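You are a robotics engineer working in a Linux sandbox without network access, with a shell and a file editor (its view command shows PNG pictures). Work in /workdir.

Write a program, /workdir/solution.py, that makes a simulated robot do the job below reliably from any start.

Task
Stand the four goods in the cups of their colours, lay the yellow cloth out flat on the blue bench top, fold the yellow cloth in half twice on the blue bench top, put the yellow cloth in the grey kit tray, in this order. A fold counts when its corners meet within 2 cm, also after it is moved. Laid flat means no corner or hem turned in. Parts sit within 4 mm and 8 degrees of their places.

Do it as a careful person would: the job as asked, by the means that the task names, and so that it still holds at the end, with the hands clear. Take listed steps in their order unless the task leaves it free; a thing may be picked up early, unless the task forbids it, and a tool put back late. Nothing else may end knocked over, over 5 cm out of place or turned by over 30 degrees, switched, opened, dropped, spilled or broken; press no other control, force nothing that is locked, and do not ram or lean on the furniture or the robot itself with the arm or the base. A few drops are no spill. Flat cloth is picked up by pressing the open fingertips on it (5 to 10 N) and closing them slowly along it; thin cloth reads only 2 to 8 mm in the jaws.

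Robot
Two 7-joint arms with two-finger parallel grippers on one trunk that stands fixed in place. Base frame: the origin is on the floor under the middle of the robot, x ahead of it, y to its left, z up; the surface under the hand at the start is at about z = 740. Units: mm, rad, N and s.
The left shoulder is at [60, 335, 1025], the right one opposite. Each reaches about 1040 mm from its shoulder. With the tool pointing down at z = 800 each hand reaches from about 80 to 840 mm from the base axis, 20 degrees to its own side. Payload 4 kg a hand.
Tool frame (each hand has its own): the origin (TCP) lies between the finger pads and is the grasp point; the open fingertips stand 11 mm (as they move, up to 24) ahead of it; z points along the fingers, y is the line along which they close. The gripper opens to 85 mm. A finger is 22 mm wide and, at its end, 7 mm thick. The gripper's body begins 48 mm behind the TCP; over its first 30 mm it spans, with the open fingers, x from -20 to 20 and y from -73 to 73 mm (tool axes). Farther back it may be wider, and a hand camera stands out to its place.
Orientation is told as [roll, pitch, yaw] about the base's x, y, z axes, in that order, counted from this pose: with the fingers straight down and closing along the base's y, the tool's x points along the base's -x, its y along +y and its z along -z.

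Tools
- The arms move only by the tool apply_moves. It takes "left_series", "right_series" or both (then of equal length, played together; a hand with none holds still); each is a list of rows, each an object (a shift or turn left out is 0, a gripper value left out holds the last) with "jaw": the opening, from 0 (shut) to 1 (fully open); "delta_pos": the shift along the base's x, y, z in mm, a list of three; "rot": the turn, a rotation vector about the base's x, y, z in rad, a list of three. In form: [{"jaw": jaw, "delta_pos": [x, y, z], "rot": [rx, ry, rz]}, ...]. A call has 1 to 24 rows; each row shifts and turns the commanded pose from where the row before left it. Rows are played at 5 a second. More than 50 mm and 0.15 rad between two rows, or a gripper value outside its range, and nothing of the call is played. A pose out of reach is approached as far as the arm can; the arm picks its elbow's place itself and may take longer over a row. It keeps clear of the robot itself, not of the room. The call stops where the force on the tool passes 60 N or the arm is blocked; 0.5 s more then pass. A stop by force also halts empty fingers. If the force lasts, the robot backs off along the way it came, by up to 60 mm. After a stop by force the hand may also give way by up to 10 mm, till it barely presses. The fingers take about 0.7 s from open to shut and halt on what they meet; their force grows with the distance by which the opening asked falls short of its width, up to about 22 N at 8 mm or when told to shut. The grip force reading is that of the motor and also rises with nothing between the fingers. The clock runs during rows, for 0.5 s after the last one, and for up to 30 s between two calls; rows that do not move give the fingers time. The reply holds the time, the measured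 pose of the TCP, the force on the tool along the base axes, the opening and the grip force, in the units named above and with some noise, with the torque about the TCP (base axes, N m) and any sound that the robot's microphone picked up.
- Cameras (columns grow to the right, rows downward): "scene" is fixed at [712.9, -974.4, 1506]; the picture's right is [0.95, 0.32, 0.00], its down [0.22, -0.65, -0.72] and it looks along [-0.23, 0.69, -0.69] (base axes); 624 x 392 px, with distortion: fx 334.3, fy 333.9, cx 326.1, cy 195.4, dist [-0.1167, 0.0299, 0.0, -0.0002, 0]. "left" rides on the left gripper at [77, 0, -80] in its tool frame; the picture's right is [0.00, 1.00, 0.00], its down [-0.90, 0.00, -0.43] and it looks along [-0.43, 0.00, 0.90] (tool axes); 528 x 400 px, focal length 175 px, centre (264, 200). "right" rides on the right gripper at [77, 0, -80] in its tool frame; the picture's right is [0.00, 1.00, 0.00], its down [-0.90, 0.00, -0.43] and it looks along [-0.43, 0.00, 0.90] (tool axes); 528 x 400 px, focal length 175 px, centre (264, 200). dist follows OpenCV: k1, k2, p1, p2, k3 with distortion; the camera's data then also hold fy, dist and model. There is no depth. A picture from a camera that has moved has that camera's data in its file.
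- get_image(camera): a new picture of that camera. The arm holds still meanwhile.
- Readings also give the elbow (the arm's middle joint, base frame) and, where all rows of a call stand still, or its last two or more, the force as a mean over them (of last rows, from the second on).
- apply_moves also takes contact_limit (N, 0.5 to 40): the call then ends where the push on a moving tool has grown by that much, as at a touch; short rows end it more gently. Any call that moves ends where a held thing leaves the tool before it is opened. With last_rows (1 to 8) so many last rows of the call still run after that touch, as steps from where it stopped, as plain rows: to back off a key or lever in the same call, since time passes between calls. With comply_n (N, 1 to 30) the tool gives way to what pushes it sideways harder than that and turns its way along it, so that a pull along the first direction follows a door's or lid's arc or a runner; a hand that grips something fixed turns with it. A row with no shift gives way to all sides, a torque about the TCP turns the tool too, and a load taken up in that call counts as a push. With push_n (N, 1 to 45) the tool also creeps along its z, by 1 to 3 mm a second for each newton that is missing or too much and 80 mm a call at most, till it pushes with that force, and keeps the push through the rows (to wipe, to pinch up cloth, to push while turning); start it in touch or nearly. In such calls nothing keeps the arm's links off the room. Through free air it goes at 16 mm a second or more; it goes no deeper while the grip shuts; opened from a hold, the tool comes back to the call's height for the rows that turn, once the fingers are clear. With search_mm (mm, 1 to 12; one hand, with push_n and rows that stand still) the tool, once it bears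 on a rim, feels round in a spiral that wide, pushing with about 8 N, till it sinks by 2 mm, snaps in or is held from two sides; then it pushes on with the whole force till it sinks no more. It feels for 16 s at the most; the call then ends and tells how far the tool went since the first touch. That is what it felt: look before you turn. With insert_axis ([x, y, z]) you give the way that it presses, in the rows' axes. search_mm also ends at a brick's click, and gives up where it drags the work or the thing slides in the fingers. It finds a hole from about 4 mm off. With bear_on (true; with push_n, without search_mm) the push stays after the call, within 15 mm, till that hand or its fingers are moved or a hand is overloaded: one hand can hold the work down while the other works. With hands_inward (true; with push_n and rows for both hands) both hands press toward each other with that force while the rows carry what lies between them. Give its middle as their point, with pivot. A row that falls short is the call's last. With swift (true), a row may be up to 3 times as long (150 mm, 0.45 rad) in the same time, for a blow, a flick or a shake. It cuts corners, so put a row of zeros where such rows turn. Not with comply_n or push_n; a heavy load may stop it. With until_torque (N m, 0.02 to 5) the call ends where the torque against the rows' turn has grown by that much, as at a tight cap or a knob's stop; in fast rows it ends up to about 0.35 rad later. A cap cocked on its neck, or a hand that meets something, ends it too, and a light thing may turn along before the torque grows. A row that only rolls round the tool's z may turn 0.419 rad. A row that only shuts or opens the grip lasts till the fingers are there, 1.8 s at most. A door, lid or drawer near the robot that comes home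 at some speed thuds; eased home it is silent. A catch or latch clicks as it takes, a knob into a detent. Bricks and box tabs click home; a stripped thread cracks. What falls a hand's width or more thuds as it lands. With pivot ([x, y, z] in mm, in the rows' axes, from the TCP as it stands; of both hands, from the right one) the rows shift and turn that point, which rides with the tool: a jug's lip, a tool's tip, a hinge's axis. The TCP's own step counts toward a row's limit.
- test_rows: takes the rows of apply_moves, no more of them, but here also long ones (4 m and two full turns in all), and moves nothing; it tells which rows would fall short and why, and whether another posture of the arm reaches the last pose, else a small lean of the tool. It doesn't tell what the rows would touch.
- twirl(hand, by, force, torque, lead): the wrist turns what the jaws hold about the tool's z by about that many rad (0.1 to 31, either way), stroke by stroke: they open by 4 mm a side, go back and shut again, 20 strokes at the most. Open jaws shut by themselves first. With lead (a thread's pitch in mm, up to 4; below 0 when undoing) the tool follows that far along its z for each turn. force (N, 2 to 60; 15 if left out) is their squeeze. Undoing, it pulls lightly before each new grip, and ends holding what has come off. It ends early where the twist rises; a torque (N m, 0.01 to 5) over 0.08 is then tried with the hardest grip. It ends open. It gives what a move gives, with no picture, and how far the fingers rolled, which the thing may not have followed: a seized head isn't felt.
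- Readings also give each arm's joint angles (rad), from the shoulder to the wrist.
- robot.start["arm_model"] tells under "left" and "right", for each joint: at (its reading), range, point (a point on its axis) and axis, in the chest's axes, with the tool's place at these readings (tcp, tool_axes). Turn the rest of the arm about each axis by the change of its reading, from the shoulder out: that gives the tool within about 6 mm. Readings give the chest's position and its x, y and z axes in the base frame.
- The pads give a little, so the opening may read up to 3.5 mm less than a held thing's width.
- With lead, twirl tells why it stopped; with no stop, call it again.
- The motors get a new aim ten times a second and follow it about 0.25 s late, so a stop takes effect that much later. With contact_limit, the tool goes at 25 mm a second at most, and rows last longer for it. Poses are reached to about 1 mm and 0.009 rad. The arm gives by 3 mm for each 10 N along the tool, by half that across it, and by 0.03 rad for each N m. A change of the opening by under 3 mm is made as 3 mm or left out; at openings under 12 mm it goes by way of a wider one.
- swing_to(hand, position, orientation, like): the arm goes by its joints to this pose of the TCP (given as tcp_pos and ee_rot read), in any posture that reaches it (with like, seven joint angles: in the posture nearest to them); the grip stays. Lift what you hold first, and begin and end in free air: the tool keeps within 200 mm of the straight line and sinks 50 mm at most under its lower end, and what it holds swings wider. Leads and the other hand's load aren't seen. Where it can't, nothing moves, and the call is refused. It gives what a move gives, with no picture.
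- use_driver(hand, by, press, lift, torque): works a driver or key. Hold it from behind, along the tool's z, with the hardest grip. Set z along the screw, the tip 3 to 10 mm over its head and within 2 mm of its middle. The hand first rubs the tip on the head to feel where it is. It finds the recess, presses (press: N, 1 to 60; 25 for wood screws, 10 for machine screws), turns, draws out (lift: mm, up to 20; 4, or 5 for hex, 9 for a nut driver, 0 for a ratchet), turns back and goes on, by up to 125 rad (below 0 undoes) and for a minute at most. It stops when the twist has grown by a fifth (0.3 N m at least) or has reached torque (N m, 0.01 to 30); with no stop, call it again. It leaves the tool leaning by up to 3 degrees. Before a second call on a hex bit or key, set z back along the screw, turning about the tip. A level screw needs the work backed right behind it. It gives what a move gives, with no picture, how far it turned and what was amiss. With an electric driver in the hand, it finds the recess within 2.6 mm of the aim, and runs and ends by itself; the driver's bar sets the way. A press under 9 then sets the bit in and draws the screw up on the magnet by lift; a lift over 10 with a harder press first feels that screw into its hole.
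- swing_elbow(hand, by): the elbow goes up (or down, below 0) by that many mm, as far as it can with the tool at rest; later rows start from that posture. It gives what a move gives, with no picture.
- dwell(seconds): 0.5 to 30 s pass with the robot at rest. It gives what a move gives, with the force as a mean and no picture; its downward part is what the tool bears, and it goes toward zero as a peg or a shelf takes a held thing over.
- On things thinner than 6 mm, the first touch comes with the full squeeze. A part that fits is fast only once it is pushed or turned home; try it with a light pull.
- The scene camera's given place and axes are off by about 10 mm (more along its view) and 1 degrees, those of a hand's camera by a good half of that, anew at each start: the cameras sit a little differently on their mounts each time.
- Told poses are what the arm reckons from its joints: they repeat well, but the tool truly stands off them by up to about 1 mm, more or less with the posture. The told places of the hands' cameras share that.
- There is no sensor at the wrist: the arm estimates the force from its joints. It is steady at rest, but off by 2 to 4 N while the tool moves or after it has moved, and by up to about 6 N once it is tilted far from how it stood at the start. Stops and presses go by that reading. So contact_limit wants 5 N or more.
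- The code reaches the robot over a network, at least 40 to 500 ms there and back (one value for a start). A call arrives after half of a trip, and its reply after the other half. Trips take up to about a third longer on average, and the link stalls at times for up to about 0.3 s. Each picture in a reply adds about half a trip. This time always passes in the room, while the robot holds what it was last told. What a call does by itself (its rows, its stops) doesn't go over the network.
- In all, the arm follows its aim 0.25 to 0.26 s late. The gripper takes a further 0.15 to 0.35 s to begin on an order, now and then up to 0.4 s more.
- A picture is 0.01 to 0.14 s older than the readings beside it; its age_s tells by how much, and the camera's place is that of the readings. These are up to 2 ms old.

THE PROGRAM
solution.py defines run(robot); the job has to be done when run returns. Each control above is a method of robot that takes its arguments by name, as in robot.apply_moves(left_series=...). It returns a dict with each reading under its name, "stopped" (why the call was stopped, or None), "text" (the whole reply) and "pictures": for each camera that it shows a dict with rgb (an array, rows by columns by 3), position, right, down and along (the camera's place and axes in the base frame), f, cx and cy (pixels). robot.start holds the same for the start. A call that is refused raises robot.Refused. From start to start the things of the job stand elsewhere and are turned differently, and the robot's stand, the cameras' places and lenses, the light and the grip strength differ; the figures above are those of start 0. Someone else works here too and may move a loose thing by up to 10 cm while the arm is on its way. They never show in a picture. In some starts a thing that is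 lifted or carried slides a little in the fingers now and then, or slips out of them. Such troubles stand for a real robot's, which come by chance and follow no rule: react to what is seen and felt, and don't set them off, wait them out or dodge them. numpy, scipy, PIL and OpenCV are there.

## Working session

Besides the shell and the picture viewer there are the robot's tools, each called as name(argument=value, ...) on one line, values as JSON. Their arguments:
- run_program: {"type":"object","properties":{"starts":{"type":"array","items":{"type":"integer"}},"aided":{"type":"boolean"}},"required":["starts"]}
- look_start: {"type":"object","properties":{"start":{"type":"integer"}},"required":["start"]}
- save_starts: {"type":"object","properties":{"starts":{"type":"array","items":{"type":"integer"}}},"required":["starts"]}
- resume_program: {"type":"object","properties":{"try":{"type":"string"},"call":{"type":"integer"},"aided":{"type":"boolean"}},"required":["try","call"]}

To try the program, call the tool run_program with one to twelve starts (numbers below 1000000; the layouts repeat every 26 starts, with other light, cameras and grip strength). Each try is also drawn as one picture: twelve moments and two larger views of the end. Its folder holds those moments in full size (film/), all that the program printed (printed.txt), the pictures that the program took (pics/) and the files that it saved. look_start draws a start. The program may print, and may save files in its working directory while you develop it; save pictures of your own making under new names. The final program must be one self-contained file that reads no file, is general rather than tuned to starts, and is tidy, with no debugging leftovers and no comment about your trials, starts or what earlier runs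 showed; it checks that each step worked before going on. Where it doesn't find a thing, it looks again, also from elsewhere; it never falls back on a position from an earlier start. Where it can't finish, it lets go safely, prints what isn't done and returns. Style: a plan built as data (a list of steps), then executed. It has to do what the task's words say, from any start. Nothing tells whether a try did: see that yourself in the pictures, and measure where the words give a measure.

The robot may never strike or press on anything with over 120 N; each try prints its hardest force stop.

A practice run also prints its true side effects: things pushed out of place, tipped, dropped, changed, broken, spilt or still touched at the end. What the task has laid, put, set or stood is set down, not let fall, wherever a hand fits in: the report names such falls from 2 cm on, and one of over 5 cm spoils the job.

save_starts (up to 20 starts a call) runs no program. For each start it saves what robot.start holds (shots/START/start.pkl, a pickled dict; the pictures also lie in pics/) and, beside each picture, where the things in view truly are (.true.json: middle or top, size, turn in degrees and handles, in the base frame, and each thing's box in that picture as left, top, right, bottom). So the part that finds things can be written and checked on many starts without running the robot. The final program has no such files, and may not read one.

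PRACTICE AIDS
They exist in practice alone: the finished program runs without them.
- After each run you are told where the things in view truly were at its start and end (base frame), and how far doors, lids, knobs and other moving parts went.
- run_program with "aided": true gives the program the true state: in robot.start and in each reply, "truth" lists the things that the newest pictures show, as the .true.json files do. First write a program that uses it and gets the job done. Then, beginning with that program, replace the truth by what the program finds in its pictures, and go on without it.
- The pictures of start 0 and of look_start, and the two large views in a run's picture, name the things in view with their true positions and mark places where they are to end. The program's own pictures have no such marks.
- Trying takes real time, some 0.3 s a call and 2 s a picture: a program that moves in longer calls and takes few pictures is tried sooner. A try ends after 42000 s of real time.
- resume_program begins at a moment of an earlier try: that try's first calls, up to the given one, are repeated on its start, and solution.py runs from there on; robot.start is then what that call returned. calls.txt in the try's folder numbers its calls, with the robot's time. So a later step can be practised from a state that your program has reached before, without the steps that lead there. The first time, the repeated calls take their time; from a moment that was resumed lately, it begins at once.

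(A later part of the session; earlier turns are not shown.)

```bash
cd /workdir && cat src/70_cloth_seen.py src/72_cloth_hands.py
```

```text
# ---------------------------------------------------------------- the cloth's outline

CLOTH = 315.0    # side of the square cloth
SPACING = 2.0    # between the points of an outline


def cross(a, b):
    return a[..., 0] * b[..., 1] - a[..., 1] * b[..., 0]


class Outline:
    """The cloth's silhouette on a level surface, as evenly spaced points that run anticlockwise."""

    def __init__(self, points):
        points = gaussian_filter1d(points, 0.8, axis=0, mode="wrap")
        area = cross(points, np.roll(points, -1, 0)).sum() / 2
        loop = np.r_[points, points[:1]][::int(np.sign(area))]
        run = np.r_[0, np.cumsum(np.linalg.norm(np.diff(loop, axis=0), axis=1))]
        self.points = np.stack([np.interp(np.arange(0, run[-1], SPACING), run, loop[:, k]) for k in (0, 1)], 1)
        self.area = abs(float(area))
        moments = cv2.moments(self.points.astype(np.float32))
        self.middle = np.array([moments["m10"], moments["m01"]]) / moments["m00"]

    @property
    def spread(self):
        """The share of the cloth's full area that it covers."""
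        return self.area / CLOTH ** 2

    def angles(self, arm):
        """The inner angle at every point, between the points that far before and after it."""
        steps = int(arm / SPACING)
        before, after = (np.roll(self.points, shift, 0) - self.points for shift in (steps, -steps))
        return np.arctan2(cross(after, before), (after * before).sum(1)) % (2 * np.pi)

    @cached_property
    def corners(self):
        """Indices of the points where the outline bends sharply outward."""
        angles = (self.angles(10.0) + self.angles(24.0) + self.angles(44.0)) / 3
        return np.flatnonzero((angles == minimum_filter1d(angles, 17, mode="wrap")) & (angles < 2.5))

    def between(self, first, last):
        """The points from one index on to another."""
        return self.points[(first + np.arange((last - first) % len(self.points) + 1)) % len(self.points)]

    def depth(self, xy):
        """How far a point lies inside the outline."""
        return cv2.pointPolygonTest(self.points.astype(np.float32), tuple(map(float, xy)), True)

    @cached_property
    def frame(self):
        """The four corners, anticlockwise, of the quadrilateral whose sides fit the outline best."""
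        corners = cv2.boxPoints(cv2.minAreaRect(self.points.astype(np.float32))).astype(float)
        corners = corners[::int(np.sign(cross(corners[1] - corners[0], corners[2] - corners[1])))]
        for _ in range(3):
            sides = np.roll(corners, -1, 0) - corners
            offsets = self.points[:, None] - corners
            nearest = np.abs(cross(sides, offsets) / np.linalg.norm(sides, axis=1)).argmin(1)
            shares = (offsets * sides).sum(2) / (sides ** 2).sum(1)
            lines = []
            for k in range(4):
                points = self.points[(nearest == k) & (np.abs(shares[:, k] - 0.5) < 0.42)]
                points = points if len(points) > 5 else corners[[k, (k + 1) % 4]]
                lines.append(cv2.fitLine(points.astype(np.float32), cv2.DIST_L1, 0, 0.01, 0.01).reshape(2, 2))
            if any(abs(cross(lines[k - 1][0], lines[k][0])) < 0.5 for k in range(4)):
                break
            corners = np.array([p + u * cross(q - p, v) / cross(u, v)
                                for (u, p), (v, q) in zip(lines[-1:] + lines, lines)], float)
        return corners

    @property
    def sides(self):
        return np.linalg.norm(np.roll(self.frame, -1, 0) - self.frame, axis=1)

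    @property
    def corner_gaps(self):
        """How far the outline stays from each corner of its frame."""
        return np.linalg.norm(self.points[:, None] - self.frame, axis=2).min(0)

    def corner_toward(self, way):
        """The index of the frame's corner that lies farthest in a direction."""
        return int(np.argmax(self.frame @ way))

    def side_toward(self, way):
        """The index of the frame's side, and of its first corner, that faces a direction."""
        return int(np.argmax(cross(way, np.roll(self.frame, -1, 0) - self.frame)))

    def side_point(self, k, share=0.5):
        """The place on the outline at a share of the way along the frame's side k, and the inward direction there."""
        a, b, c, d = np.roll(self.frame, -k, 0)
        point = a + share * (b - a)
        inward = unit(d + share * (c - d) - point)
        offsets = self.points - point
        close = (np.abs(cross(offsets, inward)) < 30) & (offsets @ inward < 60)
        return point + inward * (np.median(offsets[close] @ inward) if close.any() else 0.0), inward

    @property
    def raggedness(self):
        """The greatest distance from the outline to its frame."""
        frame = self.frame.astype(np.float32)
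        return max(abs(cv2.pointPolygonTest(frame, tuple(point), True)) for point in self.points)


def trace_cloth(view, level=BENCH_Z + 2):
    """The outline of the largest yellow patch in a picture (or None), and whether all of it shows."""
    count, labels, stats, _ = cv2.connectedComponentsWithStats(cv2.morphologyEx(view.mask("yellow"), cv2.MORPH_CLOSE, disc(1)))
    if count < 2 or stats[1:, cv2.CC_STAT_AREA].max() < 300:
        return None, False
    patch = (labels == 1 + stats[1:, cv2.CC_STAT_AREA].argmax()).astype(np.uint8)
    pixels, normals = view.outline(patch)
    if len(pixels) < 30:
        return None, False
    beyond = pixels + 4 * normals
    fingers = (sample(view.hsv[..., 1], beyond) < 0.2) & (beyond[:, 1] > 0.55 * view.size[1])
    whole = view.inside(cv2.findNonZero(patch)[:, 0], 5).all() and fingers.sum() < 4
    return Outline(view.on_level(pixels, level)), bool(whole)


def bluntness(view, outline, k):
    """How far the cloth's border in a close picture stays from where the edges at the outline's corner k would meet."""
    corner = outline.frame[k]
    points = view.on_level(view.outline(view.mask("yellow"))[0], BENCH_Z + 2)
    points = points[np.linalg.norm(points - corner, axis=1) < 90]
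    lines = []
    for j in (1, -1):
        edge = unit(outline.frame[(k + j) % 4] - corner)
        near = points[(np.abs((points - corner) @ edge - 36) < 20) & (np.abs(cross(edge, points - corner)) < 14)]
        if len(near) < 10:
            return max(outline.corner_gaps[k], 12.0)
        lines.append((np.median(cross(edge, near - corner)), edge))
    offsets, edges = zip(*lines)
    meeting = corner + np.linalg.solve([across(edge) for edge in edges], offsets)
    outward = -unit(edges[0] + edges[1])
    return float(((meeting - points) @ outward).min())
# ---------------------------------------------------------------- handling the cloth

# The fingers close across the yaw, from the opening, while the hand shifts by the level vector draw.
# The hand leans away from the other one by the splay, and begins to close after so many rows of delay.
Grip = namedtuple("Grip", "xy yaw opening draw splay delay", defaults=(np.zeros(2), 0.0, 0))
# A straight pull that lays hanging cloth down; the heading points from the right hand to the left one.
# At its end the fingers point back by the tilt, so that the layers need not bend sharply below them.
Lay = namedtuple("Lay", "end direction heading travel tilt", defaults=(0.0,))

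LIGHT_PUSH, FIRM_PUSH = 7.0, 20.0    # newtons: the first takes the top layer alone, the second those below it too

PARKED = {"left": Pose(np.array([470.0, 360.0, 950.0]), tool(np.pi), JAW_MAX),
          "right": Pose(np.array([460.0, -450.0, 950.0]), tool(-2.6), JAW_MAX)}
RETREAT = {"left": np.array([-170.0, 10.0, 50.0]), "right": np.array([-100.0, -260.0, 30.0])}


def reaching(hand, tip, yaw, jaw=0.0, splay=np.zeros(2), level=False):
    """The pose with the fingertips at tip, leant from or toward the shoulder as far as the arm requires;
    if level, only in the way that keeps both fingertips at one height."""
    outward = unit((tip - SHOULDER[hand])[:2])
    if posture(hand, tip, FINGERS_DOWN).span < 450:
        outward = -outward
    if level:
        outward = along(yaw) * np.copysign(1.0, along(yaw) @ outward)
    poses = []
    for lean in np.arange(0.0, 0.6 if level else 1.2, 0.04):
        rot = tool(yaw, 0.0, splay + lean * outward)
        pose = Pose(tip - rot[:, 2] * fingertip(jaw), rot, jaw)
        arm = posture(hand, pose.pos, rot)
        slack = min(714 - arm.span, arm.span - 290, 200 * (1.88 - arm.bend), 200 * (arm.bend - 0.33))
        if slack > 0:
            return pose
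        poses.append((slack - 20 * lean, pose))
    return max(poses, key=lambda option: option[0])[1]


def leant(pose, lean):
    """The pose turned about its fingertips so that the fingers point further toward a level vector, by its length."""
    rot = turn([lean[1], -lean[0], 0.0]) @ pose.rot
    return Pose(pose.pos + (pose.rot - rot)[:, 2] * fingertip(pose.jaw), rot, pose.jaw)


def slant(pose):
    return float(np.arccos(np.clip(-pose.rot[2, 2], -1, 1)))


def overhead(xy, distance):
    """A pose from which the left hand's camera sees what lies round xy, clear of its own fingers."""
    outward = xy - SHOULDER["left"][:2]
    xy = xy + max(380 - norm(outward), 0) * unit(outward)
    for lean in np.arange(0.0, 0.7, 0.05):
        rot = tool(np.pi, 0.0, lean * unit(outward))
        pose = Pose(at(xy, BENCH_Z) - rot @ np.array([77 - 0.1 * distance, 0, distance - 80]), rot, JAW_MAX)
        if ease("left", pose.pos, rot) > 0:
            break
    return pose


def look_at_cloth(job, label="seen"):
    """Find the whole outline of the cloth, first where it is expected and then along the bench."""
    bench, xy, outline = job.bench, job.cloth_place, None
    places = [np.array([(bench.near + bench.far) / 2 - 60, bench.left - y]) for y in (300, 550, 750)]
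    for distance in (420, 460, 500, 500, 500, 500):
        xy = np.clip(xy, [300, -200], [720, bench.left - 200])
        job.shift(with_parked({"left": overhead(xy, distance)}))
        outline, whole = trace_cloth(job.look("left"))
        if whole or not outline and not places:
            break
        xy = outline.middle if outline else places.pop(0)
    if not outline:
        raise Trouble("the cloth was not found")
    job.cloth, job.cloth_place = outline, outline.middle
    debug_tell(job, label, job.cloth)


def cloth_room(job, points):
    """How far points lie inside the part of the bench where the hands can work on the cloth."""
    cups = np.array([job.tray.cup(colour) for colour in CUPS])
    to_cups = np.linalg.norm(points[..., None, :] - cups, axis=-1).min(-1)
    return np.min([(job.bench.margins(points) - [20, 60, 12, 130]).min(-1), job.tray.distance(points) - 40, to_cups - 95], 0)


def clearance(job, poses):
    """How far the hands in these poses stay from the tray, the goods and the walls, less a margin."""
    points = job.obstacles()
    return min(min(hand_gap(pose, points[np.linalg.norm(points - pose.pos, axis=1) < 220]), job.wall_gap(pose) - 10) - 8
               for pose in poses)


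def plan_lays(job, angles, span, width, travels, signs=(1, -1), wish=None):
    """Lays with these headings that have room on the bench, those that are easiest to reach first. The function
    wish adds costs for the places where they might end."""
    bench = job.bench
    ends = np.stack(np.meshgrid(np.arange(max(bench.near, 255), bench.far, 10.0), np.arange(-200, 420, 10.0)), -1).reshape(-1, 2)
    border = np.array([(a, b) for a in np.linspace(0, 1, 6) for b in np.linspace(-0.5, 0.5, 5) if a in (0, 1) or abs(b) == 0.5])
    options = []
    for angle, sign, travel in itertools.product(angles, signs, travels):
        line, direction = along(angle), sign * across(along(angle))
        # The cloth's lower edge first touches the bench some way after the start.
        swept = ends[:, None] + (15 - border[:, :1] * (0.9 * travel + 15)) * direction + border[:, 1:] * width * line
        cost = 4 * np.maximum(-cloth_room(job, swept).min(1), 0) + 0.6 * (max(travels) - travel) + 100 * abs(angle - angles[0])
        for hand, (back, most) in itertools.product(HANDS, ((0, 690), (0.8 * travel, 760), (travel, 820))):
            tips = ends - back * direction + SIDE[hand] * span / 2 * line
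            distance = np.linalg.norm(tips - SHOULDER[hand][:2], axis=1)
            cost += (0.5 * np.maximum(distance - most, 0) + 0.03 * distance) * (1 if span else 0.3)
            cost += 0.5 * np.maximum(400 - distance, 0) + 2 * np.maximum(260 - tips[:, 0], 0)
            cost += 4 * np.maximum(138 - bench.margins(tips)[:, 1], 0)
        if wish:
            cost += wish(ends, direction)
        options.append((cost.min(), Lay(ends[cost.argmin()], direction, angle, travel)))
    return [lay for _, lay in sorted(options, key=lambda option: option[0])]


class Hold:
    """Grips for one hand or both, and the poses in which the hands carry the cloth by them."""

    def __init__(self, grips):
        self.grips, self.slack = grips, 0.0
        tips = {hand: grip.xy + grip.draw for hand, grip in grips.items()}
        line = tips["left"] - tips["right"] if len(grips) == 2 else np.zeros(2)
        self.middle, self.span = np.mean(list(tips.values()), 0), norm(line)
        self.heading = np.pi / 2 + wrap(heading(line) - np.pi / 2)

    def poses(self, middle, height, angle, wider=0.0, level=False, lean=np.zeros(2)):
        reach = (self.span + self.slack + wider) / 2 * along(angle)
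        return {hand: leant(reaching(hand, at(middle + SIDE[hand] * reach, BENCH_Z + height), grip.yaw + angle - self.heading,
                                     0.0, -SIDE[hand] * grip.splay * along(angle), level), lean)
                for hand, grip in self.grips.items()}

    def open_poses(self, height):
        return {hand: reaching(hand, at(grip.xy, BENCH_Z + height), grip.yaw, grip.opening,
                               -SIDE[hand] * grip.splay * along(self.heading), level=True)
                for hand, grip in self.grips.items()}

    def comfort(self, job, lay):
        """How well the arms can take these grips and make the lay with them; below 0 they cannot."""
        start = lay.end - lay.travel * lay.direction
        stages = [self.open_poses(5), self.poses((self.middle + start) / 2, 150, (self.heading + lay.heading) / 2),
                  self.poses(start, 200, lay.heading), self.poses(lay.end, 10, lay.heading)]
        comforts = [ease(hand, pose.pos, pose.rot) for poses in (stages[0], stages[-1]) for hand, pose in poses.items()]
        comforts += [2 * arm_gap(poses) for poses in stages + [self.poses(self.middle, 60, self.heading), hovering(stages[0])] if len(poses) == 2]
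        comforts += [3 * clearance(job, poses.values()) for poses in (stages[0], stages[2], stages[3])]
        comforts += [roll_room(hand, [poses[hand] for poses in stages]) for hand in self.grips]
        if lay.tilt:
            last = self.poses(lay.end, 14, lay.heading, level=True, lean=-lay.tilt * lay.direction)
            arms = [posture(hand, pose.pos, pose.rot) for hand, pose in last.items()]
            comforts += [2 * arm_gap(last), 3 * clearance(job, last.values())]
            comforts += [min(724 - arm.span, arm.span - 262, 200 * (1.95 - arm.bend)) for arm in arms]
        return min(comforts) + 0.02 * np.minimum(comforts, 150).mean()


def best_hold(job, grips, lays_for):
    """Share two grips out to the hands, or give one to the left, and turn each hand the way that suits it best.
    Returns the hold, the first of its lays that the arms can make, and their comfort."""
    options = []
    for order in itertools.permutations(grips):
        hold = Hold(dict(zip(HANDS, order)))
        if abs(hold.heading - np.pi / 2) > 1.9:
            continue
        turned = [Hold({hand: grip._replace(yaw=grip.yaw + flip) for hand, grip, flip in zip(HANDS, order, flips)})
                  for flips in itertools.product((0, np.pi), repeat=len(grips))]
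        for lay in lays_for(hold)[:6]:
            options.append(max(((each, lay, each.comfort(job, lay)) for each in turned), key=lambda option: option[2]))
            if options[-1][2] > 0:
                break
    return max(options, key=lambda option: option[2])


def holding(job):
    return [hand for hand in HANDS if 0.7 < job.arms.opening(hand) < 18]


def hovering(poses):
    """The poses raised over the goods, with the hands a little farther apart."""
    return {hand: pose._replace(pos=pose.pos + [0, 30 * SIDE[hand] * (len(poses) - 1), 145]) for hand, pose in poses.items()}


def with_parked(poses):
    """These poses, and for a hand that has none a place out of the other's way."""
    if arm_gap({**PARKED, **poses}) > 70:
        return {**PARKED, **poses}
    return {**{hand: pose._replace(pos=pose.pos + RETREAT[hand]) for hand, pose in PARKED.items()}, **poses}


def approach(job, poses):
    """Bring the hands from above to just over these poses, and park a hand that has none."""
    job.shift({**with_parked(poses), **hovering(poses)})
    job.go({hand: pose._replace(pos=pose.pos + 40 * UP) for hand, pose in poses.items()},
           {**{hand: pose._replace(pos=pose.pos + 11 * np.sin(slant(pose)) * UP) for hand, pose in poses.items()}, "step": 15})


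def pinch(job, hold, push=LIGHT_PUSH):
    """Press the open fingertips on the cloth and close them along it. Returns whether all grips took;
    if not, the hands let go."""
    arms, grips = job.arms, hold.grips
    approach(job, hold.open_poses(5 + (TRAY_FLOOR_Z - BENCH_Z) * (job.tray.distance(hold.middle) < 0)))
    rows = int(np.ceil(max(grip.opening for grip in grips.values()) / 13))
    shares = [{hand: np.clip((row - grip.delay) / rows, 0, 1) for hand, grip in grips.items()}
              for row in range(rows + 3 + max(grip.delay for grip in grips.values()))]
    if push > LIGHT_PUSH:
        job.go({**{hand: Pose() for hand in grips}, "rows": 2}, push_n=push)
    if arms.move(*({hand: Pose(arms.pos(hand) + share[hand] * at(grip.draw, 0.0), None, (1 - share[hand]) * grip.opening)
                    for hand, grip in grips.items()} for share in shares), push_n=push):
        arms.move({**{hand: Pose(jaw=0.0) for hand in grips}, "rows": 4}, push_n=push)
    debug("pinched", [arms.opening(hand) for hand in grips], [round(arms.tip(hand)[2]) for hand in grips])
    if set(holding(job)) == set(grips):
        return True
    open_hands(job, {hand: -at(grip.draw, 0.0)[:2] for hand, grip in grips.items()}, 50.0)
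    return False


def hang_and_lay(job, hold, lay, length, last_height):
    """Lift the cloth, of which this length hangs down, and pull it along the lay while lowering it, at first
    so gently that the bench draws its lower edge back."""
    def leg(back, height, step=25, level=False):
        lean = -lay.tilt * min(1.0, 1.15 - back / lay.travel) * lay.direction
        return {**hold.poses(lay.end - back * lay.direction, height, lay.heading, level=level, lean=lean), "step": step}

    start = lay.end - lay.travel * lay.direction
    legs = [{**hold.poses(hold.middle, 50, hold.heading, wider=-hold.slack, level=True), "step": 25}]
    for share in np.linspace(0, 1, 5)[1:]:
        legs.append({**hold.poses(hold.middle + share ** 2 * (start - hold.middle), 50 + (length - 35) * min(1.5 * share, 1),
                                  hold.heading + share * (lay.heading - hold.heading), wider=(share - 1) * hold.slack), "step": 40})
    job.go(*legs, {"rows": 4})
    debug_look(job, hold, "hanging")
    knee = 0.7 * length
    back = min(1.15 * knee, 0.62 * lay.travel)
    job.go(leg(back, knee), leg((back + 25) / 2, knee / 2 + 14), leg(25, last_height + 14, level=True), leg(0, last_height, 15, level=True))
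    if set(holding(job)) != set(hold.grips):
        raise Trouble("the cloth slipped out of the fingers")


def open_hands(job, shifts, opening):
    """Open the fingers while the hands shift by their level vectors, and lift them off."""
    here = {hand: job.arms.pos(hand) for hand in shifts}
    legs = [{hand: Pose(here[hand] + share * at(shift, 0.0), None, share * opening) for hand, shift in shifts.items()}
            for share in (1 / 3, 2 / 3, 1, 1)]
    job.go(*legs, {**{hand: Pose(here[hand] + at(1.3 * shift, 70.0)) for hand, shift in shifts.items()}, "step": 24})


def free_hands(job):
    """Set down whatever cloth the hands still hold, where the bench is clear, and open them."""
    hands = holding(job)
    empty = [hand for hand in HANDS if hand not in hands]
    if empty:
        job.arms.move({hand: Pose(jaw=45.0) for hand in empty}, {}, {hand: job.rise(hand)[hand] for hand in empty})
    if hands:
        job.arms.move({"left": Pose(), **{hand: PARKED[hand] for hand in empty}})
        hold = Hold({hand: Grip(job.arms.tip(hand)[:2], yaw_of(job.arms.rot(hand)), 0.0, splay=0.15) for hand in hands})
        lay = plan_lays(job, [np.pi / 2], 200, 300, [250], [1])[0]
        height = job.arms.tip(hands[0])[2] - BENCH_Z
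        if height > 70:
            job.arms.move(hold.poses(hold.middle, height, hold.heading), hold.poses(lay.end - 200 * lay.direction, height, hold.heading),
                          {**hold.poses(lay.end, 20, hold.heading), "step": 30})
        open_hands(job, {hand: np.zeros(2) for hand in hands}, 45.0)
    job.unwind()
```

```bash
cd /workdir && cat src/73_smooth.py src/74_spread.py
```

```text
# ---------------------------------------------------------------- smoothing the cloth with the fingertips

BLUNT = 5.0    # a corner that ends this far short of a right angle's tip is turned in or pleated


def stroke_poses(hand, way, yaw):
    """Poses of one orientation with the shut fingertips just above the places along a way."""
    rot = max((reaching(hand, at(xy, BENCH_Z), yaw) for xy in way), key=slant).rot
    return [Pose(at(xy, BENCH_Z + 5) - rot[:, 2] * fingertip(0.0), rot, 0.0) for xy in way]


def stroke_options(job, hand, way):
    """The hand's poses along a way at its three best yaws, as (comfort, poses)."""
    options = []
    for twist in np.arange(8) * np.pi / 4:
        poses = stroke_poses(hand, way, heading(way[-1] - way[0]) + twist)
        comfort = min(30.0, 3 * clearance(job, poses), *(ease(hand, pose.pos, pose.rot) for pose in poses))
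        options.append((comfort - 6 * abs(np.cos(twist)) - 25 * slant(poses[0]) - 100 * (comfort < 0), poses))
    return sorted(options, key=lambda option: -option[0])[:3]


def plan_strokes(job, ways):
    """Share two ways out to the hands and turn each hand as suits it best. Returns the comfort and the poses."""
    options = []
    for order in itertools.permutations(ways):
        choices = [stroke_options(job, hand, way) for hand, way in zip(HANDS, order)]
        for (first, left), (second, right) in itertools.product(*choices):
            pairs = [dict(zip(HANDS, poses)) for poses in zip(left, right)]
            gap = min(map(arm_gap, pairs + [hovering(pairs[0]), hovering(pairs[-1])]))
            options.append((first + second + min(gap, 20) - 100 * (gap < 0), {"left": left, "right": right}))
    return max(options, key=lambda option: option[0])


def start_stroke(job, way, push):
    """Touch the cloth at the start of a way with the shut fingertips of the hand that suits it best. Returns that hand
    and its poses along the way at the height of the touch."""
    comfort, hand, poses = max(((comfort - 20 * arm_cost, hand, poses) for arm_cost, hand in enumerate(HANDS)
                                for comfort, poses in stroke_options(job, hand, way)), key=lambda option: option[0])
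    if comfort < -50:
        return None, []
    debug_stroke({hand: poses}, push)
    approach(job, {hand: poses[0]})
    job.go({hand: Pose(), "rows": 3}, push_n=push)
    return hand, [pose._replace(pos=pose.pos + job.arms.pos(hand) - poses[0].pos) for pose in poses]


def end_stroke(job, poses):
    job.go({**{hand: Pose(job.arms.pos(hand) + 40 * UP) for hand in poses}, "step": 20}, hovering(poses))
    look_at_cloth(job)


def tug(job, k):
    """Press a fingertip on the very tip of the cloth's corner k and draw it outward, which opens a pleat behind it."""
    outline = job.cloth
    outward = unit(outline.frame[k] - outline.middle)
    tip = outline.points[np.argmax(outline.points @ outward)]
    hand, poses = start_stroke(job, [tip - 2 * outward, outline.frame[k] + 14 * outward], 4.0)
    if hand:
        job.go({hand: poses[1], "step": 8}, push_n=4.0)
        end_stroke(job, {hand: poses[1]})


def brush(job, k):
    """Sweep a fingertip outward just above the cloth's corner k, which turns a flap on top of it out,
    and press that flat."""
    corner, gap = job.cloth.frame[k], job.cloth.corner_gaps[k]
    hand, poses = start_stroke(job, [corner + depth * unit(job.cloth.middle - corner) for depth in (2 * gap + 28, 12, 2)], 3.0)
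    if hand:
        start, end, tip = (Pose(pose.pos + 3 * UP) for pose in poses)
        job.go({hand: start}, {hand: end, "step": 8})
        job.go({hand: tip, "rows": 4}, push_n=5.0)
        end_stroke(job, {hand: poses[2]})


def corner_spot(outline, k, depth):
    """The place nearest to the frame's corner k that lies this deep inside the outline."""
    corner = outline.frame[k % 4]
    grid = corner + np.stack(np.meshgrid(*[np.arange(-120.0, 121, 3)] * 2), -1).reshape(-1, 2)
    for xy in grid[np.argsort(np.linalg.norm(grid - corner, axis=1))]:
        if outline.depth(xy) >= depth:
            return xy
    return outline.middle


def plan_tow(job, outline, k):
    """Poses for both hands that draw the cloth away by the corners of side k, or None if there is no room for it."""
    first, second = (corner_spot(outline, k + j, 15.0) for j in (0, 1))
    edge = unit(second - first)
    outward = -across(edge)
    wider = np.clip((CLOTH - 35 - norm(second - first)) / 2, 0, 10) * edge
    for distance in (90.0, 65.0, 40.0):
        if cloth_room(job, outline.frame[[k, (k + 1) % 4]] + distance * outward).min() > -12:
            comfort, poses = plan_strokes(job, [[xy, xy + distance / 2 * outward + side * wider, xy + distance * outward + side * wider]
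                                               for xy, side in ((first, -1), (second, 1))])
            if comfort > -50:
                return poses
    return None


def tow(job, k):
    """Press the shut fingertips on the corners of side k and draw the cloth along, which straightens all that trails."""
    arms, poses = job.arms, plan_tow(job, job.cloth, k)
    if not poses:
        return
    debug_stroke(poses)
    approach(job, {hand: path[0] for hand, path in poses.items()})
    job.go({**{hand: Pose() for hand in HANDS}, "rows": 3}, push_n=4.5)
    shifts = {hand: arms.pos(hand) - path[0].pos for hand, path in poses.items()}
    job.go(*({**{hand: Pose(path[k].pos + shifts[hand]) for hand, path in poses.items()}, "step": 12} for k in (1, 2)), push_n=4.5)
    job.cloth_place = job.cloth.middle + (poses["left"][-1].pos - poses["left"][0].pos)[:2]
    end_stroke(job, {hand: path[-1] for hand, path in poses.items()})


def is_square(outline):
    """Whether the outline is the cloth's whole square, with no hem turned in."""
    debug("square?", outline.spread, outline.sides, outline.corner_gaps, outline.raggedness)
    return outline.spread > 0.97 and outline.sides.min() > CLOTH - 11 and outline.raggedness < 5 + 0.7 * outline.corner_gaps.max()


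def is_sharp(job, k):
    """Whether the cloth's corner k lies out to its tip; unless it plainly does not, look at it closely."""
    if job.cloth.corner_gaps[k] > 14:
        return False
    xy = np.minimum(job.cloth.frame[k], [job.bench.far - 100, job.bench.left - 170])
    job.shift(with_parked({"left": overhead(xy, 240)}))
    gap = bluntness(job.look("left"), job.cloth, k)
    debug_corner(job, k, gap)
    return gap < BLUNT


def open_corner(job, way):
    """Work on the corner that lies in a direction until it is sharp. Returns whether it is."""
    for remedy in (tug, brush, tug, None):
        k = job.cloth.corner_toward(way)
        if is_sharp(job, k):
            return True
        if not remedy or job.cloth.corner_gaps[k] > 36:
            return False
        remedy(job, k)


def smooth_cloth(job, direction):
    """Tow the cloth against the direction of its lay, to the sides and forward while that may help, and open its
    corners. Returns the directions of the corners that stay turned in, or None if it needs another lay anyway."""
    for _ in range(2):
        for way, least in zip((-direction, across(direction), -across(direction), direction), (0.72, 0.85, 0.88, 0.9)):
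            if is_square(job.cloth) or job.cloth.spread < least:
                break
            k = job.cloth.side_toward(way)
            if job.cloth.corner_gaps[[k, (k + 1) % 4]].max() < 26:
                tow(job, k)
        if job.cloth.spread < 0.91 or job.cloth.corner_gaps.max() > 36:
            return None
        blunt = [way for way in job.cloth.frame - job.cloth.middle if not open_corner(job, way)]
        if blunt or is_square(job.cloth):
            return blunt
    return None
# ---------------------------------------------------------------- spreading the cloth

# One lift and lay: by a "tip" alone, by the two ends of the "length", or by the corners of an "edge";
# a "turn" is a lift by two opposite sides after which the cloth is laid the other side up.
Lift = namedtuple("Lift", "kind hold lay length")


def tip_grip(outline, index, opening=48.0):
    """A grip that closes across a tip of the outline."""
    tip = outline.points[index]
    flanks = outline.points[(index + np.r_[-22:-8, 9:23]) % len(outline.points)]
    inward = unit(flanks.mean(0) - tip)
    return Grip(tip + 26 * inward, heading(inward), opening)


def flank_grip(outline, index, partner, opening):
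    """A grip on the edge beside a tip, on the side that lies farther from the line to the partner tip."""
    points = outline.points
    flanks = [points[(index + way * np.array([26, 36, 46])) % len(points)][::way] for way in (1, -1)]
    axis = unit(points[partner] - points[index])
    before, place, after = max(flanks, key=lambda flank: abs(cross(axis, flank[1] - points[index])))
    inward = across(unit(after - before))
    return Grip(place + 12 * inward, heading(inward), opening)


def corner_grip(outline, index, partner, opening):
    """A grip at a corner that closes along the edge toward the partner corner, with the inner finger at rest."""
    if outline.angles(50.0)[index] < 1.2:
        return tip_grip(outline, index)
    corner = outline.points[index]
    edge = unit(outline.points[partner] - corner)
    inward = across(edge) * np.sign(cross(edge, outline.middle - corner))
    xy = corner + edge * (opening / 2 + 5) + 11 * inward
    for _ in range(20):
        inner, outer = (outline.depth(xy + side * opening / 2 * edge) for side in (1, -1))
        if inner < 8:
            xy = xy + 1.5 * inward
        elif outer < 4:
            xy = xy + 1.5 * edge
    return Grip(xy, heading(inward), opening, opening / 2 * edge)


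def edge_pairs(outline, last):
    """Pairs of corners, as (cost, first, second), ordered by how much they look like the ends of one of the
    cloth's own edges. What trailed in the last lay hung lowest, so it is a true corner."""
    points, angles = outline.points, outline.angles(30.0)
    ahead = points @ last.lay.direction if last else np.zeros(len(points))
    ahead = (ahead - ahead.min()) / (200 if outline.spread > 0.92 else 15)
    pairs = []
    for first, second in itertools.permutations(outline.corners, 2):
        chord = points[second] - points[first]
        offsets = cross(outline.between(first, second) - points[first], unit(chord))
        if 210 < norm(chord) < 345 and offsets.max() < 70:
            cost = max(CLOTH - 5 - norm(chord), 3 * (norm(chord) - CLOTH - 8), 0) / 25
            cost += offsets.max() / 12 - offsets.min() / 25 + ahead[[first, second]].min()
            bluntness = np.maximum(np.abs(angles[[first, second]] - np.pi / 2) - 0.2, 0).sum()
            pairs.append((cost + bluntness * (2 if outline.spread > 0.6 else 1), first, second))
    return sorted(pairs)


def lift_by_two(job, kind, grips):
    """The lift by two grips, laid sideways on, or None if the arms cannot make it."""
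    def lays_for(hold):
        body = cross(along(hold.heading), job.cloth.middle - hold.middle)
        signs = [np.sign(body) * (1 if kind == "turn" else -1)] if abs(body) > 40 else [1, -1]
        angles = np.pi / 2 + np.array([0, 0.3, -0.3])
        return plan_lays(job, angles, hold.span, max(hold.span, CLOTH), [460, 400, 340], signs)

    hold, lay, comfort = best_hold(job, grips, lays_for)
    debug("comfort", comfort)
    length = 230.0 if kind == "turn" else 295 * min(1.0, 295 / hold.span)
    return Lift(kind, hold, lay, length) if comfort > 0 and hold.span > 165 else None


def side_grips(outline, k, share, inset, opening):
    """Grips that close along side k, at a share of its length, and along the opposite side, straight across."""
    return [Grip(point + inset * inward, heading(inward), opening)
            for point, inward in (outline.side_point(k, share), outline.side_point((k + 2) % 4, 1 - share))]


def lift_to_turn(job, way, opening):
    """The lift that turns the cloth over. It leaves a wide flap with the corner that lies in this direction on top."""
    k = job.cloth.corner_toward(way)
    options = sorted([(k, 0.22), ((k - 1) % 4, 0.78)], key=lambda side: abs(job.cloth.side_point(*side)[1][0]))
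    return next(filter(None, (lift_by_two(job, "turn", side_grips(job.cloth, *side, 12.0, opening)) for side in options)), None)


def lift_by_edge(job, last, limit, opening):
    outline = job.cloth
    for cost, first, second in edge_pairs(outline, last)[:4]:
        debug("pair", cost, outline.points[first].round(), outline.points[second].round())
        grips = [corner_grip(outline, first, second, opening), corner_grip(outline, second, first, opening)]
        lift = cost < limit and lift_by_two(job, "edge", grips)
        if lift:
            lift.hold.slack = np.clip(CLOTH - 8 - norm(outline.points[first] - outline.points[second]), 0, 14)
            return lift
    return None


def lift_by_length(job, last, opening):
    """One grip is taken beside the blunter end, so that the two free corners do not come to lie on each other."""
    outline, points = job.cloth, job.cloth.points
    distances = np.linalg.norm(points[:, None] - points, axis=2)
    ends = np.unravel_index(distances.argmax(), distances.shape)
    if distances.max() < 290:
        return None
    if last.kind == "tip":
        sharp, blunt = sorted(ends, key=lambda end: -points[end] @ last.lay.direction)
    else:
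        sharp, blunt = sorted(ends, key=lambda end: outline.angles(60.0)[end])
    second = flank_grip(outline, blunt, sharp, opening) if distances.max() > 350 else tip_grip(outline, blunt)
    return lift_by_two(job, "length", [tip_grip(outline, sharp), second])


def lift_by_tip(job, last, opening):
    """The lift by the tip that trailed last, else by another one, else by a place within the outline."""
    outline = job.cloth
    merits = np.linalg.norm(outline.points - outline.middle, axis=1) - 12 * outline.angles(24.0)
    if last:
        merits -= outline.points @ last.lay.direction
    tips = sorted({*outline.corners, merits.argmax()}, key=lambda index: -merits[index])
    grips = [tip_grip(outline, index, opening) for index in tips[:4]]
    grips += [Grip((point + outline.middle) / 2, yaw, opening)
              for point in [outline.middle, *outline.points[tips[:4]]] for yaw in job.tray.yaw + np.array([0, np.pi / 2])]
    lays = plan_lays(job, [0.0, -0.5], 0.0, 220, [490, 450, 410], [1])
    for grip in grips:
        hold, lay, comfort = best_hold(job, [grip], lambda _: lays)
        if comfort > -5 and outline.depth(grip.xy) > 0:
            return Lift("tip", hold, lay, 410.0)
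    raise Trouble("the cloth lies out of reach")


def next_lift(job, history, misses, blunt):
    """Choose how to lift the cloth next. Hung from one tip, it shows a true corner; hung by its length, a second
    one next to it; hung by these two, it opens. A narrow grip takes the top layer alone but may miss."""
    spread, last, kinds = job.cloth.spread, (history or [None])[-1], [lift.kind for lift in history]
    opening = (44.0 if spread > 0.85 else 40.0 if spread > 0.56 else 36.0) + 5 * min(misses, 4)
    lift = blunt and lift_to_turn(job, blunt[0], opening)
    if spread > 0.8 or spread > 0.56 and kinds[-6:] != ["edge"] * 6 or kinds[-1:] == ["length"]:
        lift = lift or lift_by_edge(job, last, 9.0, opening)
    elif kinds[-1:] != ["edge"]:
        lift = lift_by_edge(job, last, 1.2, opening)
    # Where the first rounds have not opened the cloth, it is hung from two tips in turn.
    second_tip = kinds.count("tip") > 2 and kinds[-1] == "tip" != kinds[-2]
    if not lift and kinds[-1:] != ["length"] and "tip" in kinds[-3:] and not second_tip:
        lift = lift_by_length(job, last, opening)
    return lift or lift_by_tip(job, last, (40.0 if kinds.count("tip") > 1 else 48.0) + 6 * min(misses, 5))


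def spread_cloth(job):
    """Lift and lay the cloth, each time by better corners, and smooth it until it lies flat and ready to fold."""
    history, misses = [], 0
    for _ in range(40):
        try:
            look_at_cloth(job)
            last = history[-1] if history else None
            blunt = None if last and last.kind == "turn" else smooth_cloth(job, last.lay.direction if last else along(0.0))
            if blunt == [] and plan_first_fold(job):
                return
            lift = next_lift(job, history, misses, blunt)
            debug_hold(lift.hold, lift.lay, lift.kind)
            if not pinch(job, lift.hold):
                misses += 1
                continue
            hang_and_lay(job, lift.hold, lift.lay, lift.length, 12.0)
            open_hands(job, {hand: SIDE[hand] * norm(grip.draw) * along(lift.lay.heading)
                             for hand, grip in lift.hold.grips.items()}, 56.0)
            history, misses = history + [lift], 0
            job.cloth_place = lift.lay.end - lift.length / 2 * lift.lay.direction
        except Trouble as trouble:
            note(f"The cloth needs another try: {trouble}.")
            free_hands(job)
            history, misses = [], misses + 1
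            if misses > 7:
                break
    raise Trouble("the cloth does not lie flat")
```

```bash
cd /workdir && cat src/76_fold.py src/90_plan.py; cat exp/dbg.py exp/v6.py dev/hook.py dev/build.sh
```

```text
# ---------------------------------------------------------------- folding the cloth and stowing it

def plan_fold(job, grips, angle, width, travels, signs, wish, tilt, allowance):
    """The lift by grips at both ends of the new crease, or None if the arms cannot make it. The half that comes
    to lie below has the longer way round the bend at the fingers, and gets the allowance for it."""
    def lays_for(hold):
        def costs(ends, direction):
            cost = wish(ends, direction)
            for hand, grip in hold.grips.items():
                aside = SIDE[hand] * (hold.span / 2 + WRIST_TO_TCP * grip.splay) * along(angle)
                wrists = ends + aside + WRIST_TO_TCP * np.sin(tilt) * direction
                cost += 3 * np.maximum(np.abs(np.linalg.norm(wrists - SHOULDER[hand][:2], axis=1) - 495) - 210, 0)
                cost += 4 * np.maximum(125 - job.bench.margins(wrists)[:, 3], 0)
            return cost

        return [lay._replace(tilt=tilt) for lay in plan_lays(job, [angle], hold.span, width, travels, signs, costs)]

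    hold, lay, comfort = best_hold(job, grips, lays_for)
    debug("comfort", comfort)
    shift = -allowance / 2 * along(heading(lay.direction) + hold.heading - lay.heading)
    hold = Hold({hand: grip._replace(xy=grip.xy + shift) for hand, grip in hold.grips.items()})
    return Lift("fold", hold, lay, (CLOTH - grips[0].opening) / 2 + 15) if comfort >= 0 else None


def plan_first_fold(job):
    """Turned in the air by most of a quarter turn, the cloth lies right for both hands at the next fold."""
    def handy(ends, direction):
        far = sum(np.maximum(np.linalg.norm(ends - 55 * direction - SHOULDER[hand][:2], axis=1) - 690, 0) for hand in HANDS)
        return far + 2 * np.maximum(415 - np.linalg.norm(ends - SHOULDER["left"][:2], axis=1), 0)

    sides = np.roll(job.cloth.frame, -1, 0) - job.cloth.frame
    grips = side_grips(job.cloth, int(abs(sides[0, 1]) > abs(sides[1, 1])), 0.5, 12.0, min(VAR["w1"] + 20 * job.missed_folds, 78.0))
    return next(filter(None, (plan_fold(job, grips, 0.35, CLOTH, [270, 240], [1, -1], handy, tilt, 4.0 - 3 * tilt)
                              for tilt in (VAR["tilt1"], 0.0))), None)


def plan_second_fold(job):
    """At the open side the fingertips stand level and well inside the edges, so that they hold both layers;
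    the hand at the first crease leans out of the way. The new crease comes to lie toward the robot."""
    def by_the_tray(ends, _):
        return 0.4 * np.linalg.norm(ends - job.tray.point(CLOTH_BAY, 0) - [10, 310], axis=1)

    grips = []
    for way, inset, splay, delay in ((-job.crease, 25.0, 0.0, VAR["lead"]), (job.crease, 17.0, 0.33, 0)):
        point, inward = job.cloth.side_point(job.cloth.side_toward(way))
        grips.append(Grip(point + inset * inward, heading(inward), VAR["w2"], splay=splay, delay=delay))
    return next(filter(None, (plan_fold(job, grips, np.pi / 2, CLOTH / 2, [250, 220], [1], by_the_tray, tilt, 6.0 - 6 * tilt)
                              for tilt in (VAR["tilt"], 0.5, 0.35))), None)


def has_size(outline, length, width):
    sides = np.sort(outline.sides)
    debug("size?", outline.spread, outline.sides, outline.corner_gaps, outline.raggedness)
    return np.abs(sides - [width, width, length, length]).max() < 25


def fold(job, lift, push, length, width):
    """Lift the cloth so that it hangs in two equal halves, lay it down like that, and check its new size."""
    if not lift:
        raise Trouble("the cloth lies out of reach")
    _, hold, lay, hanging = lift
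    debug_hold(hold, lay)
    if not pinch(job, hold, push):
        job.missed_folds += 1
        raise Trouble("the fingers missed the cloth")
    # The fingertips slide a little as they press; any pull between them would draw the inner layer out.
    hold = Hold({hand: grip._replace(xy=job.arms.tip(hand)[:2]) for hand, grip in hold.grips.items()})
    hold.slack = VAR["slack"] * (push > LIGHT_PUSH)
    hang_and_lay(job, hold, lay, hanging, 9.0 + 5 * lay.tilt)
    open_hands(job, {hand: 28 * lay.direction for hand in HANDS}, 50.0 - 40 * lay.tilt)
    job.go({hand: Pose(job.arms.pos(hand) + at(SIDE[hand] * 50 * along(lay.heading), 50.0)) for hand in HANDS})
    job.cloth_place, job.crease = lay.end - 55 * lay.direction, lay.direction
    look_at_cloth(job, "folded")
    if not has_size(job.cloth, length, width):
        raise Trouble("the fold is uneven")


def fold_once(job):
    fold(job, plan_first_fold(job), LIGHT_PUSH, CLOTH, CLOTH / 2)


def fold_again(job):
    lift = plan_second_fold(job)
    if not lift:
        place = np.array([min(job.bench.near + 240, 600), job.tray.point(0, 330)[1]])
        slide_cloth(job, place, np.array([0.0, np.copysign(1.0, job.crease[1])]))
        lift = plan_second_fold(job)
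    fold(job, lift, FIRM_PUSH, CLOTH / 2, CLOTH / 2)


def slide_cloth(job, goal, facing_way):
    """Press the open fingertips on the folded cloth and slide it, as it is, until its middle is at the goal
    and its crease faces this way."""
    outline = job.cloth
    angle = wrap(heading(facing_way) - heading(-outline.side_point(outline.side_toward(job.crease))[1]))
    options = [[reaching(hand, at(xy, BENCH_Z + 7), yaw + by, 70.0, level=True) for xy, by in ((outline.middle, 0), (goal, angle))]
               + [hand] for hand in HANDS for yaw in np.arange(8) * np.pi / 4]
    first, last, hand = max(options, key=lambda option: min(
        roll_room(option[2], option[:2]), 3 * clearance(job, option[:2]), 60 + 10 * SIDE[option[2]]) - 400 * sum(map(slant, option[:2])))
    approach(job, {hand: first})
    job.go({hand: Pose(), "rows": 3}, push_n=5.0)
    job.go({hand: Pose(last.pos + job.arms.pos(hand) - first.pos, last.rot), "step": 15}, push_n=5.0)
    job.go({hand: Pose(job.arms.pos(hand) + 60 * UP)})
    job.cloth_place, job.crease = goal, facing_way
    look_at_cloth(job, "turned")


def stow_cloth(job):
    """Slide the folded cloth beside the tray, take it deep by its crease and draw it straight over the wall into the bay."""
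    job.go({"left": PARKED["left"]})
    find_tray(job)
    bay, entry = job.tray.point(CLOTH_BAY, 0), along(job.tray.yaw - np.pi / 2)
    slide_cloth(job, bay - 250 * entry, entry)
    edge, inward = job.cloth.side_point(job.cloth.side_toward(entry))
    bite = VAR["bite"]
    hold = Hold({CARRIER: Grip(edge + (bite / 2 - 10) * inward, heading(-inward) + np.pi / 2, bite + 20, (bite / 2 + 10) * inward)})
    debug_hold(hold, Lay(bay, entry, 0, 0), "stow")
    if not pinch(job, hold, VAR["stow"]):
        raise Trouble("the fingers missed the cloth")
    end, length = 85 - bite, CLOTH / 2 - bite
    if VAR["way"] == "tow":
        way = [(-135, 100, 20), (-60, 100, 20), (end - 25, 40, 20)]
    else:
        way = [(-160, length + 25, 20), (-70, length + 20, 20), (end - 0.6 * length, 0.8 * length, 20), (end - 25, 45, 20)]
    way = [(hold.middle + 15 * entry, 30, 20)] + [(bay + ahead * entry, height, step) for ahead, height, step in way + [(end, 24, 12), (end, 12, 5)]]
    job.go(*({CARRIER: reaching(CARRIER, at(xy, BENCH_Z + height), job.tray.yaw), "step": step} for xy, height, step in way), {})
    debug_look(job, hold, "towed")
    open_hands(job, {CARRIER: 17 * entry}, 30.0)
    job.cloth, whole = trace_cloth(job.look_from(CARRIER, viewpoint(CARRIER, bay, 930.0, facing(CARRIER, bay, 0.5))), TRAY_FLOOR_Z + 5)
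    debug_tell(job, "stowed", job.cloth)
    if not job.cloth or job.tray.distance(job.cloth.points).max() > 0:
        raise Trouble("the cloth is not all in the tray")
    job.cloth_place = job.cloth.middle
    if not has_size(job.cloth, CLOTH / 2, CLOTH / 2):
        raise Trouble("the folds have shifted")
# ---------------------------------------------------------------- the plan

def stand_clear(job):
    """Check that the goods still stand in their cups, and take the hands away."""
    check_cups(job)
    if len(job.seated) < len(GOODS):
        stand_goods(job)
    job.shift(PARKED)


# After trouble in a step, the hands let go by its release, and the plan goes on so many steps back.
Step = namedtuple("Step", "title action release back tries")

PLAN = [
    Step("find the bench and the tray", get_bearings, Job.unwind, back=0, tries=2),
    Step("stand the four goods in their cups", stand_goods, free_carrier, back=0, tries=3),
    Step("lay the cloth out flat", spread_cloth, free_hands, back=0, tries=2),
    Step("fold the cloth in half", fold_once, free_hands, back=1, tries=5),
    Step("fold the cloth in half again", fold_again, free_hands, back=2, tries=4),
    Step("put the cloth in the tray", stow_cloth, free_hands, back=3, tries=3),
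    Step("check the tray and stand clear", stand_clear, free_carrier, back=0, tries=2),
]


def run(robot):
    job, index, failures = Job(robot), 0, [0] * len(PLAN)
    while index < len(PLAN):
        step = PLAN[index]
        try:
            step.action(job)
            note(f"Done: {step.title}.")
            index += 1
        except Trouble as trouble:
            note(f"Could not {step.title}: {trouble}.")
            with contextlib.suppress(Trouble):
                step.release(job)
            failures[index] += 1
            if failures[index] == step.tries:
                with contextlib.suppress(Trouble):
                    job.shift(PARKED)
                note("Not done: " + "; ".join(step.title for step in PLAN[index:]) + ".")
                return
            index -= step.back
# ======== dev helpers for the cloth stage
import os
_LIMIT = 1800
VAR = dict(w1=38.0, w2=58.0, lead=2, allow=2.0, tilt=0.5, tilt1=0.0, slack=-1.0, stow=16.0, bite=42.0, way="tow")
def truth(job):
    for e in _LOG[::-1]:
        for t in e[1].get('truth') or []:
            if 'own_corners' in t: return t
def debug_tell(job, label, outline=None):
    t = truth(job)
    if not t: note(label, 'call', len(_LOG) - 1); return
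    c = np.array(t['own_corners'])
    d = [norm(c[k] - c[(k + 1) % 4]) for k in range(4)] + [norm(c[0] - c[2]), norm(c[1] - c[3])]
    note(label, 'call', len(_LOG) - 1, c.astype(int).tolist(), np.round(d).astype(int).tolist(), 'open', t['lies_open'], 'top', t['top_z'])
def debug_look(job, hold, label):
    pass
def debug_corner(job, k, gap):
    note('corner', len(_LOG) - 1, k, gap)
def debug_hold(hold, lay, kind='fold'):
    note('hold', len(_LOG) - 1, {h: [*np.round(g.xy, 1).tolist(), round(float(g.yaw), 2), g.opening] for h, g in hold.grips.items()}, 'span', hold.span, 'lay', lay.end, lay.direction, lay.travel, kind, 'slack', hold.slack, 'tilt', lay.tilt)
def debug_stroke(poses, push=0):
    note('stroke', [[(p.pos + p.rot[:, 2] * fingertip(0.0))[:2].round().astype(int).tolist() for p in path] for path in poses.values()], 'comfort', 0, [round(slant(p[0]), 2) for p in poses.values()])
def soft_goods(job):
    try: stand_goods(job)
    except Trouble as t: note('goods failed', t); free_carrier(job)
PLAN[1] = PLAN[1]._replace(action=soft_goods)
# endless: fold variants, with close pictures for developing the checks
_count = [0]
def pick(job):
    n = int(abs(job.robot.start['left_tcp_pos'][0]) * 10) + _count[0]; _count[0] += 1
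    m = int(abs(job.robot.start['left_tcp_pos'][1]) * 10) + _count[0]
    VAR.update(tilt=[0.5, 0.8][n % 2], tilt1=[0.0, 0.5][n // 2 % 2], way=['tow', 'hang'][m // 2 % 2], bite=[42.0, 32.0][m % 2]); VAR['allow'] = 2.0 if VAR['tilt'] < 0.6 else 0.0; note('var', dict(VAR))
def again(job): raise Trouble('again')
PLAN[2:] = [Step('pick', pick, free_hands, 0, 9)] + [s._replace(tries=20) for s in PLAN[2:6]] + [Step('again', again, lambda job: None, 5, 99)]
# ======== dev only
import pickle as _pk, time as _tm, traceback as _tb
np.set_printoptions(precision=2, suppress=True, linewidth=220)
_f = open('dbg.txt', 'w'); _LOG = []
def _fmt(x):
    if isinstance(x, (float, np.floating)): return '%.2f' % x
    if isinstance(x, (Tray, Bench)): return str(np.array(x))
    return str(x)
def debug(*a): print('   ', *map(_fmt, a), file=_f, flush=True)
def note(*a): print('##', *map(_fmt, a), file=_f, flush=True)
class _Rec:
    def __init__(s, r): s._r = r; s.start = r.start; s.Refused = r.Refused; _LOG.append(('start', r.start, {}))
    def __getattr__(s, n):
        def f(**k):
            t = _tm.time(); r = getattr(s._r, n)(**k); _LOG.append((n, r, k))
            o = {a: b for a, b in k.items() if 'series' not in a}
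            if 'left_tcp_pos' in r:
                hs = [h for h in HANDS if h + '_series' in k or k.get('hand') == h]
                print(len(_LOG) - 1, 't%.1f' % r['t'], n if n != 'apply_moves' else 'mv%d' % len(k[hs[0] + '_series']), o or '',
                      *['%s%s w%.1f F%s e%d' % (h[0], np.round(r[h + '_tcp_pos']).astype(int).tolist(), r[h + '_gripper_width'], np.round(r[h + '_contact_force']).astype(int).tolist(), r[h + '_elbow'][1]) for h in hs],
                      r['stopped'] or '', *[f'{a}: {b}' for a, b in r.items() if 'reach' in a or 'sound' in a or 'heard' in a], file=_f, flush=True)
            else: print(len(_LOG) - 1, n, o, file=_f, flush=True)
            if r.get('t', 0) > globals().get('_LIMIT', 1e9): raise RuntimeError('dev time limit')
            return r
        return f
_run = run
_JOBS = []; _init0 = Job.__init__
def _init1(self, robot): _JOBS.append(self); _init0(self, robot)
Job.__init__ = _init1
def run(robot):
    t = _tm.time()
    try: _run(_Rec(robot))
    except Exception: print(_tb.format_exc(), file=_f, flush=True); print('CRASH')
    finally:
        print('wall %.0f cpu %.0f' % (_tm.time() - t, _tm.process_time()), file=_f, flush=True)
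        _pk.dump(_LOG, open('log.pkl', 'wb'))
        j = _JOBS[0]
        _pk.dump(dict(cams={h: vars(c) for h, c in j.cameras.items()}, bench=tuple(j.bench), tray=tuple(j.tray)), open('job.pkl', 'wb'))
#!/bin/bash
# usage: build.sh [extra files inserted before the hook]
cd /workdir; (for f in src/*.py "$@" dev/hook.py; do cat $f; echo; echo; done) > solution.py; python3 -m py_compile solution.py
```

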